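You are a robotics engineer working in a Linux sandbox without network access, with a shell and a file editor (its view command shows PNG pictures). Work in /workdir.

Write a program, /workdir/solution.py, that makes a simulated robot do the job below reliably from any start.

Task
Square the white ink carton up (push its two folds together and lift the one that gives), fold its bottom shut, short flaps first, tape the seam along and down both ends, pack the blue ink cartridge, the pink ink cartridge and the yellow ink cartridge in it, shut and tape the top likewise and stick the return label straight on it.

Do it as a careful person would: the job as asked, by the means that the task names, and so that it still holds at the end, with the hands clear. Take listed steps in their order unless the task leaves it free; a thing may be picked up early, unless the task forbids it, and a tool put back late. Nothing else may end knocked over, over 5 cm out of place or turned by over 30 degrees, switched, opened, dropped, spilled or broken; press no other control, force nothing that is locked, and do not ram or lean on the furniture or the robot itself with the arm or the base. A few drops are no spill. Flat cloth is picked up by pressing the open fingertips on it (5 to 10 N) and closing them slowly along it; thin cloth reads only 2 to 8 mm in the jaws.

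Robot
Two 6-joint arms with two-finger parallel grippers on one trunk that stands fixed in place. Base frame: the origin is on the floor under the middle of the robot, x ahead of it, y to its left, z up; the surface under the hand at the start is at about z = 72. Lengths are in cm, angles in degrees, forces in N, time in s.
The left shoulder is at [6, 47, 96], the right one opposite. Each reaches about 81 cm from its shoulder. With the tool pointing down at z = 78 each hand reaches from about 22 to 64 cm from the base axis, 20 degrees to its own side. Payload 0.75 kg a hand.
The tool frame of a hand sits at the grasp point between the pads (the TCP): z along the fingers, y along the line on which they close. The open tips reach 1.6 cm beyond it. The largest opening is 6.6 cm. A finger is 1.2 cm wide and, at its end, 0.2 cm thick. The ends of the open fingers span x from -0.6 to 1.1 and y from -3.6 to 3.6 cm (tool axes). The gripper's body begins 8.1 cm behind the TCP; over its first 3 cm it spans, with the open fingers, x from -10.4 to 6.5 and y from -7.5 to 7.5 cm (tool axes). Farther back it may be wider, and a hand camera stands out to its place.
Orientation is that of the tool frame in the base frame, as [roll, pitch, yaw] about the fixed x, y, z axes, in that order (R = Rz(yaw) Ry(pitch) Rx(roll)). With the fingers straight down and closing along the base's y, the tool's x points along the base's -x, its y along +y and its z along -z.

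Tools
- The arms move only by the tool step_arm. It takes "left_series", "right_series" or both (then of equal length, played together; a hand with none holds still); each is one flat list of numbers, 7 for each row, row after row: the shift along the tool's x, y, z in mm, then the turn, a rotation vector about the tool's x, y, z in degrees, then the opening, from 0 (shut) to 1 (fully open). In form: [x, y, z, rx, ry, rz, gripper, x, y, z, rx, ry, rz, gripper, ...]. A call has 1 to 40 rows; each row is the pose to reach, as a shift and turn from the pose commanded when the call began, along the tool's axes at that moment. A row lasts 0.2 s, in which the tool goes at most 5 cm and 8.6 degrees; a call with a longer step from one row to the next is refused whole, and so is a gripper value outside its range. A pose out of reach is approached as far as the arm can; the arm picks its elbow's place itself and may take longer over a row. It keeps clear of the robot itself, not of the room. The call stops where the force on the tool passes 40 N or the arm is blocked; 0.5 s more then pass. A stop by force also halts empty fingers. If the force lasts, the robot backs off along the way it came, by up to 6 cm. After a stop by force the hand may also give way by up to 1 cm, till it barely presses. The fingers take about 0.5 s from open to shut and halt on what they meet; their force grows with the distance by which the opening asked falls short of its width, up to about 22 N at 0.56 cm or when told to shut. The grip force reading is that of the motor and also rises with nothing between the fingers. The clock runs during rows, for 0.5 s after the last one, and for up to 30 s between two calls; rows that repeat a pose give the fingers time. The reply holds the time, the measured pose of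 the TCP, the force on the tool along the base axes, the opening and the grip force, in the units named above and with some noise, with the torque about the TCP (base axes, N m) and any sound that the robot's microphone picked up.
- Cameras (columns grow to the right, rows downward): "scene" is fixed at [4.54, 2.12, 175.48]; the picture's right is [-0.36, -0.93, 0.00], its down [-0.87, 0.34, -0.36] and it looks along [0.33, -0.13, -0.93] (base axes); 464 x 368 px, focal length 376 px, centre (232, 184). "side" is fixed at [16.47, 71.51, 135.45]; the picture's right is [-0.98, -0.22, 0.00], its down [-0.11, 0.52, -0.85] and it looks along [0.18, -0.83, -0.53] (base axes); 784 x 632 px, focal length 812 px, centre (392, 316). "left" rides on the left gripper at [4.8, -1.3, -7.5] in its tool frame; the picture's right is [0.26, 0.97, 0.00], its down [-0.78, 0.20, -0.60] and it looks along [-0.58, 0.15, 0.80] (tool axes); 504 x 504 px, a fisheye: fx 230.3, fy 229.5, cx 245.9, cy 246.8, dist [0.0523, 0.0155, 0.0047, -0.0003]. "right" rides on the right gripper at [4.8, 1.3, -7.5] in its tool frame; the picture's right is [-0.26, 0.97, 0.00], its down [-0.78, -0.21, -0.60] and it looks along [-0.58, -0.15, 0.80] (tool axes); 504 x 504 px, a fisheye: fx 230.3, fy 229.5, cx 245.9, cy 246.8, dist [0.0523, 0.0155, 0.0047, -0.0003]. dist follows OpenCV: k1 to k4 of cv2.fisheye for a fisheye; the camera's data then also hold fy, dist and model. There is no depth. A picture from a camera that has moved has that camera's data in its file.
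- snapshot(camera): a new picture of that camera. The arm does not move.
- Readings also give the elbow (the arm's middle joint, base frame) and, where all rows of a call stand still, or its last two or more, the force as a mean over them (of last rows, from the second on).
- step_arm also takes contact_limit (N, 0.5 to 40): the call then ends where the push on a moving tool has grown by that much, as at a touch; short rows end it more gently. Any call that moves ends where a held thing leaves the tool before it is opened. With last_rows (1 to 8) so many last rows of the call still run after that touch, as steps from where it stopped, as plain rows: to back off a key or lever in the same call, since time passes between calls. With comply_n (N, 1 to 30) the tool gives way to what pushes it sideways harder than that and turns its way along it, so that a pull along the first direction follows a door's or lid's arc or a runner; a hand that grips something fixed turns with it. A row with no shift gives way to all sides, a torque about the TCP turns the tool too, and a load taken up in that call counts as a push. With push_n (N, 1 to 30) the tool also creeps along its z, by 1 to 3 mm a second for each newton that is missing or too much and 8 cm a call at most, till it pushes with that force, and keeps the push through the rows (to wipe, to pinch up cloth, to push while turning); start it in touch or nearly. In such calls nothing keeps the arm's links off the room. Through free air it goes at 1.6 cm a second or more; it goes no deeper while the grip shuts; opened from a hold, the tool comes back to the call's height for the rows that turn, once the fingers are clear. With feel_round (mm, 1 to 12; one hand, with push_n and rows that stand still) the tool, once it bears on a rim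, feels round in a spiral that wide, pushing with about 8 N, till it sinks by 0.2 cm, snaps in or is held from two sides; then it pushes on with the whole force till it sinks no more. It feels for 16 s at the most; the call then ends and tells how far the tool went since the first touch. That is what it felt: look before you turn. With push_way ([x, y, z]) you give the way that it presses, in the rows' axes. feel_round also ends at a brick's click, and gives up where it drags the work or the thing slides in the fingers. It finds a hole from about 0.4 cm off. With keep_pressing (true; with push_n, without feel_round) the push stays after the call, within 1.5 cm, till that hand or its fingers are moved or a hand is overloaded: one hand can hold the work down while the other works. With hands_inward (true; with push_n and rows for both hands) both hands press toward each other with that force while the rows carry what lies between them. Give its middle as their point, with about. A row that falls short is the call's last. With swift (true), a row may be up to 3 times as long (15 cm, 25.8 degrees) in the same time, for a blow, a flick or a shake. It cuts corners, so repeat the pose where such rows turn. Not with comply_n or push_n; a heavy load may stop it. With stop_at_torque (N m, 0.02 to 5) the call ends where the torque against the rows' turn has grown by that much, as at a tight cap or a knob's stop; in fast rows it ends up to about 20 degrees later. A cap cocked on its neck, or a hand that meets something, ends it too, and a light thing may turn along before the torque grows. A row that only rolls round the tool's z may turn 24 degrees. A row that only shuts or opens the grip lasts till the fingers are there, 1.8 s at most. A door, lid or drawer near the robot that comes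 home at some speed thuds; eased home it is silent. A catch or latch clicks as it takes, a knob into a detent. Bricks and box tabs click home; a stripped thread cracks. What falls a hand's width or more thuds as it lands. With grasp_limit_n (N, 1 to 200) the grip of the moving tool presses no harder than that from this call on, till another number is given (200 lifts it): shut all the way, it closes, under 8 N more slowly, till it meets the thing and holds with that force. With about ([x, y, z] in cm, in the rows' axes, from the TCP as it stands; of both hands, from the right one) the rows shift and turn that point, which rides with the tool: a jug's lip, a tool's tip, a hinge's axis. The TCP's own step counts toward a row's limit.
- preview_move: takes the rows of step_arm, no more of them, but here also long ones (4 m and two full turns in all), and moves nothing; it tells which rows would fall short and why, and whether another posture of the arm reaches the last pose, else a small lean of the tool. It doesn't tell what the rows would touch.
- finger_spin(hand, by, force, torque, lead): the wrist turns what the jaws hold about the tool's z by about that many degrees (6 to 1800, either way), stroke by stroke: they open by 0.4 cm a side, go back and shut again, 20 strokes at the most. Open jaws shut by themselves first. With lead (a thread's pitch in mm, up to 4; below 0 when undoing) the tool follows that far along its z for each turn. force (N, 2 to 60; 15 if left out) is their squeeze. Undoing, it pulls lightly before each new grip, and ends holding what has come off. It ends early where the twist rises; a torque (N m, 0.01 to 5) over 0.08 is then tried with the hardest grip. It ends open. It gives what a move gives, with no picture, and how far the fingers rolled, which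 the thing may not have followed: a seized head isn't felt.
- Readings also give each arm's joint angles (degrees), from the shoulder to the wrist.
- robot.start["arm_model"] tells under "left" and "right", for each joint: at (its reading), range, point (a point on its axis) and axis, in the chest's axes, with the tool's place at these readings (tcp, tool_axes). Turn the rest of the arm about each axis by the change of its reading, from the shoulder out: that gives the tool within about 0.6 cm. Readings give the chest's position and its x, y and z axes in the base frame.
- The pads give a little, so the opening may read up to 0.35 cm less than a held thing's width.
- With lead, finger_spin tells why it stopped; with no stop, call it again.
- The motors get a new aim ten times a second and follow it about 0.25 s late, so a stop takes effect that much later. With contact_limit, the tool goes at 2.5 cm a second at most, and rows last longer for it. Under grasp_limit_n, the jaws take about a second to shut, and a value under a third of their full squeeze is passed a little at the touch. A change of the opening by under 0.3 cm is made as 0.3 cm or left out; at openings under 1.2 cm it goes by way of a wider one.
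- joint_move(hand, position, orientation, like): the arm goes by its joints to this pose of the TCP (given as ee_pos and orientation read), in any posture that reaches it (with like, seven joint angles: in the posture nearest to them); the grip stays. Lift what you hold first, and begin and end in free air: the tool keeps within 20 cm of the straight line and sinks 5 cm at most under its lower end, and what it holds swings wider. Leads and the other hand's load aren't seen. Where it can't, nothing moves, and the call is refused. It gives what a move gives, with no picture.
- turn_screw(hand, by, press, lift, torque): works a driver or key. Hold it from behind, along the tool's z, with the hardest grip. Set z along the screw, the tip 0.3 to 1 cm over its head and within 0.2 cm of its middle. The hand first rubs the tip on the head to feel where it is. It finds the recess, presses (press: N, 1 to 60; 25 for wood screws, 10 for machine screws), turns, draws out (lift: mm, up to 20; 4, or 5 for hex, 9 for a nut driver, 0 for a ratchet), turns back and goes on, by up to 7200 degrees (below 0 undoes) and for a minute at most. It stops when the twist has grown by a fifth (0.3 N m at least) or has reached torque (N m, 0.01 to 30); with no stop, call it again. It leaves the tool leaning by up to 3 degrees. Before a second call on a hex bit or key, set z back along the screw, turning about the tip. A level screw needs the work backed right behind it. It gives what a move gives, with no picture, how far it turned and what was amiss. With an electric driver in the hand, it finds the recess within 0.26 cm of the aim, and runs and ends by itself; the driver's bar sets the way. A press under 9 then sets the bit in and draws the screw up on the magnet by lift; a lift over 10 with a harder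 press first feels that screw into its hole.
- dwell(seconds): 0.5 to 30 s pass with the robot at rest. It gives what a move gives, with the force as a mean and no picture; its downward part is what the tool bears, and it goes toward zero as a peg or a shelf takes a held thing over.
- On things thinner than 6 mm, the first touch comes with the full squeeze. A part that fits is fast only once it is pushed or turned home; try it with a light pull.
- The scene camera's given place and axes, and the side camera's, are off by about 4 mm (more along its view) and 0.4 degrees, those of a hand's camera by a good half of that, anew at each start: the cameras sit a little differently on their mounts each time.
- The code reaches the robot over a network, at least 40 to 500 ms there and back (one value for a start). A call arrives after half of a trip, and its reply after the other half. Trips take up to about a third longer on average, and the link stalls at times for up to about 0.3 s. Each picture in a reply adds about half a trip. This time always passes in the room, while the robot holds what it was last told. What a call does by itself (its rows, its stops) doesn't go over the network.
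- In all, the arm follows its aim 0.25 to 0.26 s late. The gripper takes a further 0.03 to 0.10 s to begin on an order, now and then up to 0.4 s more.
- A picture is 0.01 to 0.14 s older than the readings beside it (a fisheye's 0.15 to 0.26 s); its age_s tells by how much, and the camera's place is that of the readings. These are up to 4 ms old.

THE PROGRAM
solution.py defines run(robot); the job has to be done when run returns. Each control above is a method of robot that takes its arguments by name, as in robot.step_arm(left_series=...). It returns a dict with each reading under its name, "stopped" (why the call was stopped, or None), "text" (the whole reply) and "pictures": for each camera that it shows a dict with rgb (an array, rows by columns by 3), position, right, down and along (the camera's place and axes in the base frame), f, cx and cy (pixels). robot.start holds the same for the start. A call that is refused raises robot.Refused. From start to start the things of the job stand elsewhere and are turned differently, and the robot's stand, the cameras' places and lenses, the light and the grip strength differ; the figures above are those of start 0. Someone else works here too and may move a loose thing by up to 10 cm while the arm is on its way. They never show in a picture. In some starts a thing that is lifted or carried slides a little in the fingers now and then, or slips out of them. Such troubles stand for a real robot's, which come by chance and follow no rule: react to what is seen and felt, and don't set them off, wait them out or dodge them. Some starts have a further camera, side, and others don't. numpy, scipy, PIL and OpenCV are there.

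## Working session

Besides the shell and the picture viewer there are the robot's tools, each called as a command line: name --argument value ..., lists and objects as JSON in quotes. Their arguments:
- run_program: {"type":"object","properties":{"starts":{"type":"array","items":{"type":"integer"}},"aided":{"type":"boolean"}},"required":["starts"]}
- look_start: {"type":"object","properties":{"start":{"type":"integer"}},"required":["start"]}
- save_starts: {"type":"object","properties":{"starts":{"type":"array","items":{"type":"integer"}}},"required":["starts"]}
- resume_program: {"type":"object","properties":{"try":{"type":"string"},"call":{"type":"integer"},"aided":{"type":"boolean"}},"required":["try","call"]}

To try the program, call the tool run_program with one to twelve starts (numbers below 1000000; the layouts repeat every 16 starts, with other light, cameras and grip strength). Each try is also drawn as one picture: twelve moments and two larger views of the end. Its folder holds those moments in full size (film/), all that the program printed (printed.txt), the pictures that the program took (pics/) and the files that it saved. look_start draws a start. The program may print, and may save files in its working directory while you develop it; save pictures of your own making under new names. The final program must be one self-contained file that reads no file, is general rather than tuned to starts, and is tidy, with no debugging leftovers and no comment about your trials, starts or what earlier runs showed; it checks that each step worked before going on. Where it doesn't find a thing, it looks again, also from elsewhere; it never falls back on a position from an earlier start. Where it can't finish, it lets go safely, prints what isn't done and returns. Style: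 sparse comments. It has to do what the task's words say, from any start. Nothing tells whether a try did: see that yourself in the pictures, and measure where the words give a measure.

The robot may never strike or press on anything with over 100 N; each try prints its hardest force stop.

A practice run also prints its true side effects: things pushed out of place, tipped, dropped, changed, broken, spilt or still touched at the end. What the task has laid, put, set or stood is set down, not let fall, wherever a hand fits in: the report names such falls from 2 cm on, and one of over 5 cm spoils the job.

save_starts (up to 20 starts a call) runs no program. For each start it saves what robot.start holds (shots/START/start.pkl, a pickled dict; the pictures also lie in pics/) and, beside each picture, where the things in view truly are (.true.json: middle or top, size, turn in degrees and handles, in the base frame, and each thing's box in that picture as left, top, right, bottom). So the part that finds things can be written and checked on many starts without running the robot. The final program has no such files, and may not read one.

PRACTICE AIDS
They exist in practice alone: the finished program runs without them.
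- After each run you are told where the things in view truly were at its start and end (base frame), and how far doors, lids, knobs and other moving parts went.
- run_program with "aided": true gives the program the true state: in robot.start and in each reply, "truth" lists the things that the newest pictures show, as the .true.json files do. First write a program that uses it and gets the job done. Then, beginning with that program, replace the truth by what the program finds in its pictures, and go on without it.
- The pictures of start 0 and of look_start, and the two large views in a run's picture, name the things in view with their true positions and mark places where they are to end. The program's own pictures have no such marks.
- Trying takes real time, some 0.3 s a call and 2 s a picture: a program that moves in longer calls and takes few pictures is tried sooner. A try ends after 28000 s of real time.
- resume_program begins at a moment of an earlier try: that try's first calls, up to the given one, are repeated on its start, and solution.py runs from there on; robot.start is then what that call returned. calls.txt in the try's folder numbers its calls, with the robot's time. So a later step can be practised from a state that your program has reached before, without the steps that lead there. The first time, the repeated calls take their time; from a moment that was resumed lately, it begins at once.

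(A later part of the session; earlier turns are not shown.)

View /tmp/a.png

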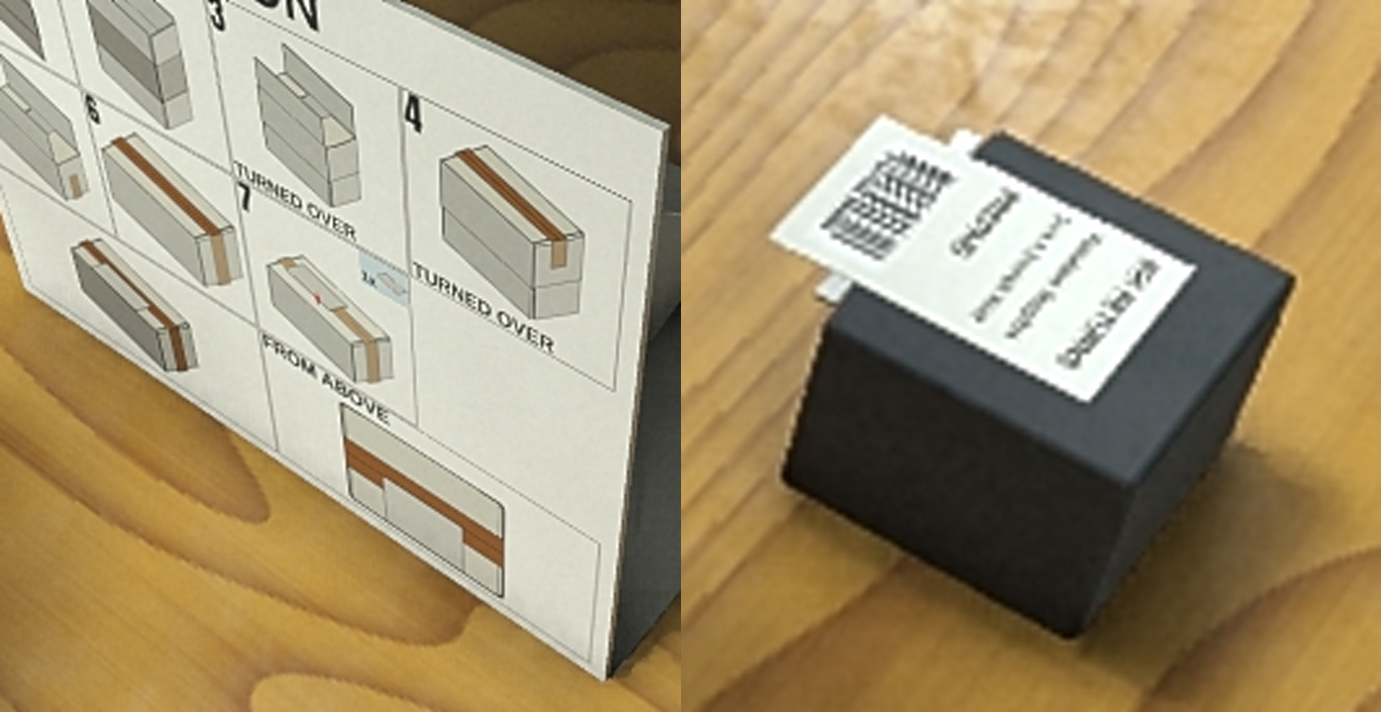

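```bash
cd /workdir; ls dev; wc -l dev/*.py; cat dev/go.sh dev/o.sh; cat dev/lib.py
```

```text
a1.py
a2.py
a3.py
a4.py
a5.py
a6.py
a7.py
a8.py
a9.py
base0.py
calib.py
crop.py
dbg.py
e1.py
e10.py
e11.py
e12.py
e13.py
e14.py
e15.py
e16.py
e17.py
e18.py
e19.py
e2.py
e20.py
e21.py
e22.py
e23.py
e24.py
e25.py
e26.py
e27.py
e28.py
e29.py
e3.py
e30.py
e31.py
e32.py
e33.py
e34.py
e35.py
e36.py
e37.py
e38.py
e39.py
e3b.py
e4.py
e40.py
e41.py
e42.py
e5.py
e6.py
e7.py
e8.py
e9.py
env.py
go.sh
ik.py
job.py
last.sh
lib.py
o.sh
ov.py
rig.py
rig0.py
rig1.py
see.py
sheet.py
truth.py
view.py
    15 dev/a1.py
    15 dev/a2.py
    19 dev/a3.py
    18 dev/a4.py
    23 dev/a5.py
    22 dev/a6.py
    63 dev/a7.py
    34 dev/a8.py
    26 dev/a9.py
    23 dev/base0.py
   121 dev/calib.py
     8 dev/crop.py
   155 dev/dbg.py
    18 dev/e1.py
    23 dev/e10.py
     5 dev/e11.py
    20 dev/e12.py
    24 dev/e13.py
    22 dev/e14.py
    23 dev/e15.py
    30 dev/e16.py
     8 dev/e17.py
    25 dev/e18.py
    63 dev/e19.py
    21 dev/e2.py
    27 dev/e20.py
    21 dev/e21.py
    24 dev/e22.py
    25 dev/e23.py
    23 dev/e24.py
    42 dev/e25.py
    46 dev/e26.py
    34 dev/e27.py
    41 dev/e28.py
    23 dev/e29.py
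    21 dev/e3.py
    22 dev/e30.py
    39 dev/e31.py
    67 dev/e32.py
    66 dev/e33.py
    35 dev/e34.py
    32 dev/e35.py
    48 dev/e36.py
    16 dev/e37.py
    15 dev/e38.py
    14 dev/e39.py
    12 dev/e3b.py
    13 dev/e4.py
     9 dev/e40.py
    14 dev/e41.py
    17 dev/e42.py
    18 dev/e5.py
    16 dev/e6.py
    17 dev/e7.py
    32 dev/e8.py
    16 dev/e9.py
    35 dev/env.py
     7 dev/ik.py
   372 dev/job.py
   168 dev/lib.py
    21 dev/ov.py
   326 dev/rig.py
   159 dev/rig0.py
   292 dev/rig1.py
    94 dev/see.py
    15 dev/sheet.py
    32 dev/truth.py
    19 dev/view.py
  3209 total
#!/bin/bash
cd /workdir; cat dev/lib.py dev/rig.py dev/calib.py dev/see.py dev/job.py dev/dbg.py dev/truth.py "$@" > solution.py; python3 -m py_compile solution.py
cat $(ls -d /workdir/runs/* | sort -V | tail -1)/out.txt
import itertools
import math
import re

import cv2
import numpy as np
from scipy.optimize import least_squares
from scipy.spatial.transform import Rotation

HANDS = ('left', 'right')
X, Y, Z = np.eye(3)
TABLE = 72.
TIP = np.array([0.35, 0, 1.6])


def unit(v):
    v = np.asarray(v, float)
    return v / np.linalg.norm(v)


def from_rotvec(v):
    return cv2.Rodrigues(np.radians(np.asarray(v, float)))[0]


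def rot(axis, degrees):
    return from_rotvec(unit(axis) * degrees)


def rotvec(R):
    return Rotation.from_matrix(R).as_rotvec(degrees=True)


def pose(p=(0, 0, 0), R=np.eye(3)):
    T = np.eye(4)
    T[:3, :3], T[:3, 3] = R, p
    return T


def nudge(x):
    return pose(x[:3], from_rotvec(x[3:6]))


def inverse(T):
    return pose(-T[:3, :3].T @ T[:3, 3], T[:3, :3].T)


def apply(T, points):
    return np.asarray(points, float) @ T[:3, :3].T + T[:3, 3]


def shifted(T, d):
    return pose(T[:3, 3] + d, T[:3, :3])


def aim(z, x):
    """Tool axes with the fingers along z and the tool's x as near to x as can be."""
    z = unit(z)
    x = unit(np.asarray(x, float) - z * np.dot(x, z))
    return np.column_stack([x, np.cross(z, x), z])


def blend(A, B, s):
    turn = rotvec(A[:3, :3].T @ B[:3, :3])
    return pose(A[:3, 3] + s * (B[:3, 3] - A[:3, 3]), A[:3, :3] @ from_rotvec(s * turn))


def gap(A, B):
    alike = ((A[:3, :3] * B[:3, :3]).sum() - 1) / 2
    return np.linalg.norm(A[:3, 3] - B[:3, 3]), math.degrees(math.acos(min(1, max(-1, alike))))


def sin(degrees):
    return math.sin(math.radians(degrees))


def cos(degrees):
    return math.cos(math.radians(degrees))


def heading(v):
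    return math.degrees(math.atan2(v[1], v[0]))


def placed(x, y, z, yaw):
    return pose([x, y, z], rot(Z, yaw))


def wrap(degrees, period=360):
    return (degrees + period / 2) % period - period / 2


UPPER, FORE, HAND, CRANK = 30.59, 30.0, 19.97, 11.23
LIMITS = np.array([[-175, 175], [-104, 70], [2, 178], [-175, 175], [-105, 126], [-175, 175]], float)
TOOL_AT_ZERO = np.array([[0, 0, 1], [0, 1, 0], [-1, 0, 0]], float)
SHOULDER = {'left': np.array([6., 47, 96]), 'right': np.array([6., -47, 96])}
MIRROR = {'left': np.array([-1, 1, 1, -1, 1, -1]), 'right': np.ones(6)}


def chain(hand, q):
    """The tool's pose, and each joint's point and axis."""
    R0 = rot(Z, q[0])
    s = SHOULDER[hand]
    elbow = s + R0 @ rot(Y, q[1] + CRANK) @ Z * UPPER
    R2 = R0 @ rot(Y, q[1] + q[2] - 90)
    wrist = elbow + R2 @ X * FORE
    R3 = R2 @ rot(X, q[3])
    R5 = R3 @ rot(Y, q[4]) @ rot(X, q[5])
    points = np.array([s, s, elbow, wrist, wrist, wrist])
    axes = np.array([Z, R0 @ Y, R0 @ Y, R2 @ X, R3 @ Y, R5 @ X])
    return pose(wrist + R5 @ X * HAND, R5 @ TOOL_AT_ZERO), points, axes


def postures(hand, T):
    """Joint angles for poses, with the wrist bent either way, and the reach to spare in cm."""
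    w = T[..., :3, 3] - HAND * T[..., :3, 2] - SHOULDER[hand]
    waist, d = np.arctan2(w[..., 1], w[..., 0]), np.linalg.norm(w, axis=-1)
    rise, spare = np.arcsin(w[..., 2] / d), UPPER + FORE - d
    corner = lambda a, b: np.arccos(np.clip((a * a + d * d - b * b) / (2 * a * d), -1, 1))
    shoulder = math.pi / 2 - rise - corner(UPPER, FORE) - math.radians(CRANK)
    slope = corner(FORE, UPPER) - rise
    fore = Rotation.from_euler('ZY', np.column_stack([waist.ravel(), slope.ravel()])).as_matrix()
    M = fore.reshape(*d.shape, 3, 3).swapaxes(-1, -2) @ T[..., :3, :3] @ TOOL_AT_ZERO.T
    q = np.degrees(np.stack([waist, shoulder, slope + math.pi / 2 - shoulder, np.arctan2(M[..., 1, 0], -M[..., 2, 0]),
                             np.arccos(np.clip(M[..., 0, 0], -1, 1)), np.arctan2(M[..., 0, 1], M[..., 0, 2])], -1))
    return np.stack([q, wrap(q * [1, 1, 1, 1, -1, 1] + [0, 0, 0, 180, 0, 180])]), spare


def solve_joints(hand, T, near):
    return min(near + wrap(postures(hand, T)[0] - near), key=lambda q: np.abs(q - near).sum())


class Camera:
    def __init__(self, picture):
        self.rgb = picture.get('rgb')
        axes = np.column_stack([picture['right'], picture['down'], picture['along']])
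        self.T = pose(picture['position'], Rotation.from_matrix(axes).as_matrix())
        self.focal = np.array([picture['f'], picture.get('fy', picture['f'])])
        self.centre = np.array([picture['cx'], picture['cy']])
        self.dist = np.array(picture['dist']) if picture.get('model') == 'fisheye' else None

    def bent(self, angle):
        return angle * (1 + sum(k * angle**(2 * i + 2) for i, k in enumerate(self.dist)))

    def project(self, points):
        p = apply(inverse(self.T), points)
        if self.dist is None:
            return p[..., :2] / p[..., 2:] * self.focal + self.centre
        r = np.maximum(np.linalg.norm(p[..., :2], axis=-1, keepdims=True), 1e-9)
        return p[..., :2] / r * self.bent(np.arctan2(r, p[..., 2:])) * self.focal + self.centre

    def rays(self, pixels):
        u = (np.asarray(pixels, float) - self.centre) / self.focal
        r = np.maximum(np.linalg.norm(u, axis=-1, keepdims=True), 1e-9)
        if self.dist is None:
            angle = np.arctan(r)
        else:
            table = np.linspace(0, 1.7, 400)
            angle = np.interp(r, self.bent(table), table)
        return np.concatenate([u / r * np.sin(angle), np.cos(angle)], -1) @ self.T[:3, :3].T

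    def on_plane(self, pixels, point, normal=Z):
        d = self.rays(pixels)
        o = self.T[:3, 3]
        return o + d * (np.dot(np.asarray(point) - o, normal) / (d @ normal))[..., None]

    def sample(self, points, image=None):
        uv = self.project(points).astype(np.float32)
        return cv2.remap(self.rgb if image is None else image, uv[..., 0], uv[..., 1], cv2.INTER_LINEAR)
```

```bash
cd /workdir; cat dev/rig.py
```

```text
SOFTNESS = np.array([0.33, 0.29, 0.16, 0.8, 0.5, 3])


def toward(azimuth, tilt, roll=0):
    """Fingers leaning from straight down toward an azimuth; at roll 0 the housing is on top."""
    return rot(Z, azimuth) @ rot(Y, -tilt) @ np.diag([-1., 1, -1]) @ rot(Z, roll)


def tip_pose(p, R, point=TIP):
    return pose(np.asarray(p, float) - R @ point, R)


def strain(hand, paths, near):
    """How badly an arm follows each of some paths of poses, and the joint angles to begin with."""
    Q, spare = postures(hand, paths)
    cost = (overrun(Q, 8) + 0.1 * overrun(Q, 30)).sum(-1).max(-1) / 3 + np.maximum(0, 25 - np.abs(Q[..., 4])).max(-1) / 15
    cost += (3 * np.maximum(0, 1.5 - spare) + 0.1 * np.maximum(0, 5 - spare)).max(-1)
    cost += 20 * (np.abs(np.diff(Q, axis=-2)) > 150).any((-1, -2)) + np.abs(Q[..., 0, :] - near).sum(-1) / 1000
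    side = cost.argmin(0)
    return cost.min(0), np.where(side[..., None], Q[1, ..., 0, :], Q[0, ..., 0, :])


def best_joints(hand, path, near):
    """Joint angles for the first of some poses, in the posture that serves them all."""
    path = path if isinstance(path, list) else [path]
    return strain(hand, np.array([blend(A, B, s) for A, B in zip(path, path[1:]) for s in (0, 0.25, 0.5, 0.75)] + path[-1:]), near)[1]


def choose(rig, options, make, boxes, opening=0, spared=4, dislike=None, margin=1.5, cargo=None):
    """The option whose paths of poses suit the arms best and leave the hands most room, and what it costs."""
    options = list(options)
    made = [make(*option) for option in options]
    paths = {hand: np.array([path[hand] for path in made]) for hand in made[0]}
    cost = sum(strain(hand, P, rig.arms[hand].aim)[0] for hand, P in paths.items())
    cost = cost + [dislike(*option) if dislike else 0 for option in options]
    skin = hull(opening, spared) if cargo is None else np.vstack([hull(opening, spared), cargo])
    best, least = 0, math.inf
    for batch in np.array_split(np.argsort(cost), math.ceil(len(cost) / 30)):
        if cost[batch[0]] >= least:
            break
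        total = cost[batch]
        for P in paths.values():
            points = skin @ P[batch, :, :3, :3].swapaxes(-1, -2) + P[batch, :, None, :3, 3]
            room = np.array([clearance(points, box).min(-1) for box in boxes])
            total = total + np.maximum(0, margin - room).max(0) + 3 * np.maximum(0, 0.4 - room).sum(0)
        if total.min() < least:
            best, least = batch[total.argmin()], total.min()
    print('  choose', make.__name__, list(paths), np.round(options[best], 1), round(least, 2))
    return options[best], least


def overrun(q, margin=0):
    return np.maximum(0, np.maximum(LIMITS[:, 0] + margin - q, q - LIMITS[:, 1] + margin))


class Arm:
    def __init__(self, hand):
        self.hand = hand
        self.offset, self.bias = np.zeros(6), np.zeros(6)
        self.mount = np.eye(4)
        self.grip = 1.
        self.point, self.push = TIP, np.zeros(3)
        self.load_at, self.load = TIP, 0.
        self.cargo = np.zeros((0, 3))

    def read(self, reply):
        get = lambda key: reply[f'{self.hand}_{key}']
        self.reading = pose(get('ee_pos'), Rotation.from_euler('xyz', get('orientation'), degrees=True).as_matrix())
        self.angles = np.delete(get('joint angles'), 2) * MIRROR[self.hand]
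        self.opening, self.force = get('opening'), np.array(get('force'))

    def restart(self):
        self.sent, self.aim, self.push = self.reading.copy(), self.q, np.zeros(3)

    @property
    def q(self):
        return self.angles + self.offset

    @property
    def at(self):
        return chain(self.hand, self.q)[0] @ inverse(chain(self.hand, self.angles)[0]) @ self.reading

    @property
    def goal(self):
        return chain(self.hand, self.aim)[0]

    @property
    def tip(self):
        return apply(self.at, TIP)

    @property
    def lag(self):
        return apply(self.goal, TIP) - self.tip

    def command(self, q, sense, push):
        """The pose to ask for, so that the joints get to q against friction, droop, load and push."""
        T, points, axes = chain(self.hand, q)
        moments = np.cross(apply(T, self.point) - points, push) + np.cross(apply(T, self.load_at) - points, self.load * Z)
        give = SOFTNESS * (moments * axes).sum(1) / 100
        lever = np.linalg.norm((apply(T, [0, 0, -8]) - SHOULDER[self.hand])[:2]) / 30
        friction = np.array([0.15, 0.15 + 0.55 * lever, 0.39, 0.18, 0.25, 0.18])
        droop = np.array([-0.1, 0.85 - 0.8 * lever, -0.1, 0, 0, 0])
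        return chain(self.hand, q - self.offset + self.bias + droop + give + sense * friction)[0]


class Rig:
    def __init__(self, robot):
        self.robot = robot
        self.arms = {hand: Arm(hand) for hand in HANDS}
        self.left, self.right = self.arms.values()
        self.scene_fix = np.eye(4)
        self.boxes, self.sounds = {}, []
        self.read(robot.start)
        for arm in self.arms.values():
            arm.restart()

    def read(self, reply):
        self.reply = reply
        self.sounds += re.findall(r'heard:(.*)', reply['text'])
        for arm in self.arms.values():
            arm.read(reply)
        return reply

    def plan(self, goals, speed, turn):
        """Joint rows through lists of goals: poses are reached in a line, joint angles by the joints."""
        rows = [{hand: self.arms[hand].aim for hand in goals}]
        for k in range(max(map(len, goals.values()))):
            first = rows[-1]
            ends = {hand: path[min(k, len(path) - 1)] for hand, path in goals.items()}
            starts = {hand: chain(hand, q)[0] for hand, q in first.items()}
            done, stride = 0., 1.
            while done < 1 - 1e-9:
                stride = min(stride * 1.5, 1 - done)
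                for _ in range(12):
                    row, load = {}, 0
                    for hand, end in ends.items():
                        last, s = rows[-1][hand], done + stride
                        if end.ndim == 1:
                            row[hand] = first[hand] + s * (end - first[hand])
                        else:
                            row[hand] = solve_joints(hand, blend(starts[hand], end, s), last)
                        shift, angle = gap(chain(hand, last)[0], chain(hand, row[hand])[0])
                        load = max(load, shift / speed, angle / turn, np.abs(row[hand] - last).max() / 13)
                    if load <= 1:
                        break
                    stride *= max(0.3, 0.97 / load)
                done += stride
                rows.append(row)
        return rows

    def go(self, speed=2.5, turn=6., hold=2, grip=None, ease=False, push=None, options=None, **goals):
        """Moves one hand or both; tells whether all of the way was gone. With ease the jaws move in step with it."""
        rows = self.plan({hand: g if isinstance(g, list) else [g] for hand, g in goals.items()}, speed, turn)
        arms, moving = [self.arms[hand] for hand in goals], len(rows) - 1
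        changes = [(push or {}).get(arm.hand, arm.push) - arm.push for arm in arms]
        ramp = max(1, math.ceil(np.linalg.norm(changes, axis=1).max() / 4))
        rows += [rows[-1]] * (max(0, ramp - moving) + max(1, 2 * hold))
        senses, steps = np.zeros((len(arms), 6)), []
        for k, (last, row) in enumerate(zip(rows, rows[1:]), 1):
            senses = np.clip(senses + [(row[hand] - last[hand]) / 0.12 for hand in goals], -1, 1) * (k < len(rows) - 1)
            steps.append([])
            for arm, sense, change in zip(arms, senses, changes):
                force = arm.push + change * min(1, k / ramp)
                opening = np.interp(k if ease else moving, [0, moving], [arm.grip, (grip or {}).get(arm.hand, arm.grip)])
                steps[-1].append((arm.command(row[arm.hand], sense, force), row[arm.hand], force, opening))
        return self.play(arms, steps, options or {})

    def play(self, arms, steps, options):
        """Sends steps of pose, joints, push and opening; goes on after stops that only tell of jaws losing touch."""
        for _ in range(12):
            rows, last = [], [arm.sent for arm in arms]
            for step in steps:
                parts = 1 + int(np.max([np.divide(gap(T, end[0]), [4.8, 8.4]) for T, end in zip(last, step)]))
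                rows += [[(blend(T, end[0], (i + 1) / parts), *end[1:]) for T, end in zip(last, step)] for i in range(parts)]
                last = [end[0] for end in step]
            series = {}
            for arm, column in zip(arms, zip(*rows[:40])):
                moves = [(inverse(arm.sent) @ T, opening) for T, _, _, opening in column]
                series[arm.hand + '_series'] = [round(float(v), 4) for D, opening in moves for v in (*D[:3, 3] * 10, *rotvec(D[:3, :3]), opening)]
            reply = self.read(self.robot.step_arm(**series, **options))
            short = re.search(r'out of reach.*?row (\d+)', reply['text'])
            slipped = re.search(r'stopped in row (\d+).*held thing left', reply['text'])
            done = int((slipped or short)[1]) if slipped or short else min(40, len(rows))
            for arm, reached in zip(arms, rows[done - 1]):
                arm.sent, arm.aim, arm.push, arm.grip = reached
                if reply['stopped']:
                    arm.restart()
                elif np.abs(arm.q - arm.aim).max() > 25:
                    arm.aim = solve_joints(arm.hand, arm.goal, arm.q)
            if short or reply['stopped'] and not slipped:
                return False
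            steps = rows[max(0, done - 2):] if slipped or reply['stopped'] else rows[done:]
            if not steps:
                return True
        return False

    def swing(self, grip=None, speed=3.5, **goals):
        """Goes by the joints, round what is in the way, to joint angles, a pose or the first of some poses."""
        ends = {hand: g if np.shape(g) == (6,) else best_joints(hand, g, self.arms[hand].aim) for hand, g in goals.items()}
        paths = {}
        for hand, end in ends.items():
            other = self.arms[HANDS[hand == 'left']]
            boxes = self.room()
            for q in (other.aim, ends.get(other.hand, other.aim)):
                boxes += hand_boxes(chain(other.hand, q)[0])
            paths[hand] = route(self.arms[hand], end, boxes)
        if max(map(len, paths.values())) == 1:
            return self.go(grip=grip, speed=speed, turn=7.5, **paths)
        return self.go(grip=grip, speed=speed, turn=7.5, **{hand: path if len(path) > 1 else list(np.linspace(self.arms[hand].aim, path[0], 4)[1:])
                                                            for hand, path in paths.items()})

    def room(self, *but):
        return [*FURNITURE, *[box for name, box in self.boxes.items() if name not in but]]

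    def wait(self, seconds):
        self.read(self.robot.dwell(seconds=seconds))

    def heard(self, sound):
        """How often a sound was heard since last asked."""
        count = sum(len(re.findall(r'\b' + sound, line)) for line in self.sounds)
        self.sounds = [line.replace(sound, '') for line in self.sounds]
        return count

    def jaws(self, wait=3, options=None, **openings):
        return self.go(hold=wait, grip=openings, options=options, **{hand: self.arms[hand].aim for hand in openings})

    def learn(self, *hands):
        """In free air: takes what the joints still lack as their bias."""
        for hand in hands:
            arm = self.arms[hand]
            lack = arm.aim - arm.q
            arm.bias += lack
            arm.aim = arm.q.copy()

    def picture(self, camera):
        return self.placed(camera, self.robot.snapshot(camera=camera)['pictures'][camera])

    def placed(self, name, picture):
        camera = Camera(picture)
        camera.name = name
        if name in HANDS:
            arm = self.arms[name]
            camera.angles = arm.angles
            camera.in_hand = inverse(chain(name, arm.angles)[0]) @ camera.T
            camera.T = chain(name, arm.q)[0] @ arm.mount @ camera.in_hand
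        else:
            camera.T = camera.T @ self.scene_fix
        return camera


def hull(opening, spared=0):
    """Points on the surface of a hand, in its tool frame, save for so many cm of the fingertips."""
    points = [[0.35 + edge * (0.55 + 0.32 * back), side * (3.3 * opening + 0.2 + 0.38 * back), 1.6 - back]
              for back in np.arange(spared, 7.5, 1.2) for edge in (-1, 0, 1) for side in (-1, 1)]
    return np.vstack([points, *[box_points(box, 2.2) for box in HAND_PARTS]])


def clearance(points, box):
    frame, half = box
    outside = np.abs(apply(inverse(frame), points)) - half
    return (np.linalg.norm(np.maximum(outside, 0), axis=-1) + np.minimum(outside.max(-1), 0)).min(-1)


def span(low, high, frame=np.eye(4)):
    low, high = np.asarray(low, float), np.asarray(high, float)
    return frame @ pose((low + high) / 2), (high - low) / 2


def box_points(box, step=4):
    frame, half = box
    grid = np.meshgrid(*[np.linspace(-h, h, 1 + math.ceil(2 * h / step)) for h in half])
    points = np.stack(grid, -1).reshape(-1, 3)
    return apply(frame, points[(np.abs(points) > half - 1e-6).any(1)])


FURNITURE = [span([-35, -70, 76.5], [15, 70, 83.5]), span([0, -150, 0], [150, 150, TABLE])]
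HAND_PARTS = [span([-2.7, -7.6, -10.2], [2, 7.6, -7.4]), span([-11, -2.2, -13.5], [-4, 2.2, -9]), span([4.3, -2.2, -10], [6.5, 2.2, -7]),
              span([-2, -2, -22], [2, 2, -12])]
HAND_BOXES = [span([-2, -4, -7], [2.5, 4, 1.6]), span([-11, -7.5, -14], [6.5, 7.5, -7]), span([-3, -3, -25], [3, 3, -14])]


def hand_boxes(T):
    return [(T @ frame, half) for frame, half in HAND_BOXES]


def bodies(hand, Q, points):
    """Where points of a hand, and its forearm, are at many sets of joint angles."""
    Q = np.atleast_2d(Q)
    turned = lambda axes, *angles: Rotation.from_euler(axes, np.column_stack(angles), degrees=True).as_matrix()
    elbow = SHOULDER[hand] + turned('ZY', Q[:, 0], Q[:, 1] + CRANK)[..., 2] * UPPER
    fore = turned('ZY', Q[:, 0], Q[:, 1] + Q[:, 2] - 90)
    tool = fore @ turned('XYX', *Q[:, 3:].T) @ TOOL_AT_ZERO
    tcp = elbow + fore[..., 0] * FORE + tool[..., 2] * HAND
    sleeve = np.array([[x, y, z] for x in (12, 18, 24, 30) for y in (-2.5, 2.5) for z in (-2.5, 2.5)])
    return np.concatenate([points @ tool.transpose(0, 2, 1) + tcp[:, None], sleeve @ fore.transpose(0, 2, 1) + elbow[:, None]], 1)


def route(arm, end, boxes, margin=2.5):
    """Joint angles by way of which an arm gets to others with the most room."""
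    start, points = arm.aim, np.vstack([hull(arm.grip)[::2], arm.cargo])
    room = lambda P: np.array([clearance(P, box) for box in boxes])
    rims = bodies(arm.hand, [start, end], points)
    at_rims = room(rims)

    def lack(path):
        Q = np.vstack([np.linspace(a, b, 2 + int(np.abs(b - a).max() / 5)) for a, b in zip([start, *path], path)])
        P = bodies(arm.hand, Q, points)
        away = np.linalg.norm(P[:, None] - rims, axis=-1).max(-1)
        needed = np.minimum(margin, (at_rims[:, None] - 0.3 + 0.1 * away).min(-1))
        return (needed - room(P)).max()

    random = np.random.default_rng(0)
    best, least = [end], lack([end])
    for reach in (8, 16, 28, 45):
        vias = start + (end - start) * random.uniform([0, 0.5], [0.5, 1], (50, 2))[..., None]
        vias += reach * (random.normal(size=(50, 2, 6)) * [0.5, 0.4, 0.5, 0.3, 0.6, 0.3] + [0, -0.8, 0, 0, 0, 0])
        paths = [[*np.clip(via, LIMITS[:, 0] + 8, LIMITS[:, 1] - 8), end] for via in vias]
        for path in sorted(paths, key=lambda path: np.abs(np.diff([start, *path], axis=0)).max(1).sum()):
            if least <= 0:
                return best
            if (found := lack(path)) < least:
                best, least = path, found
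    print('  !! no route', arm.hand, least)
    return best
```

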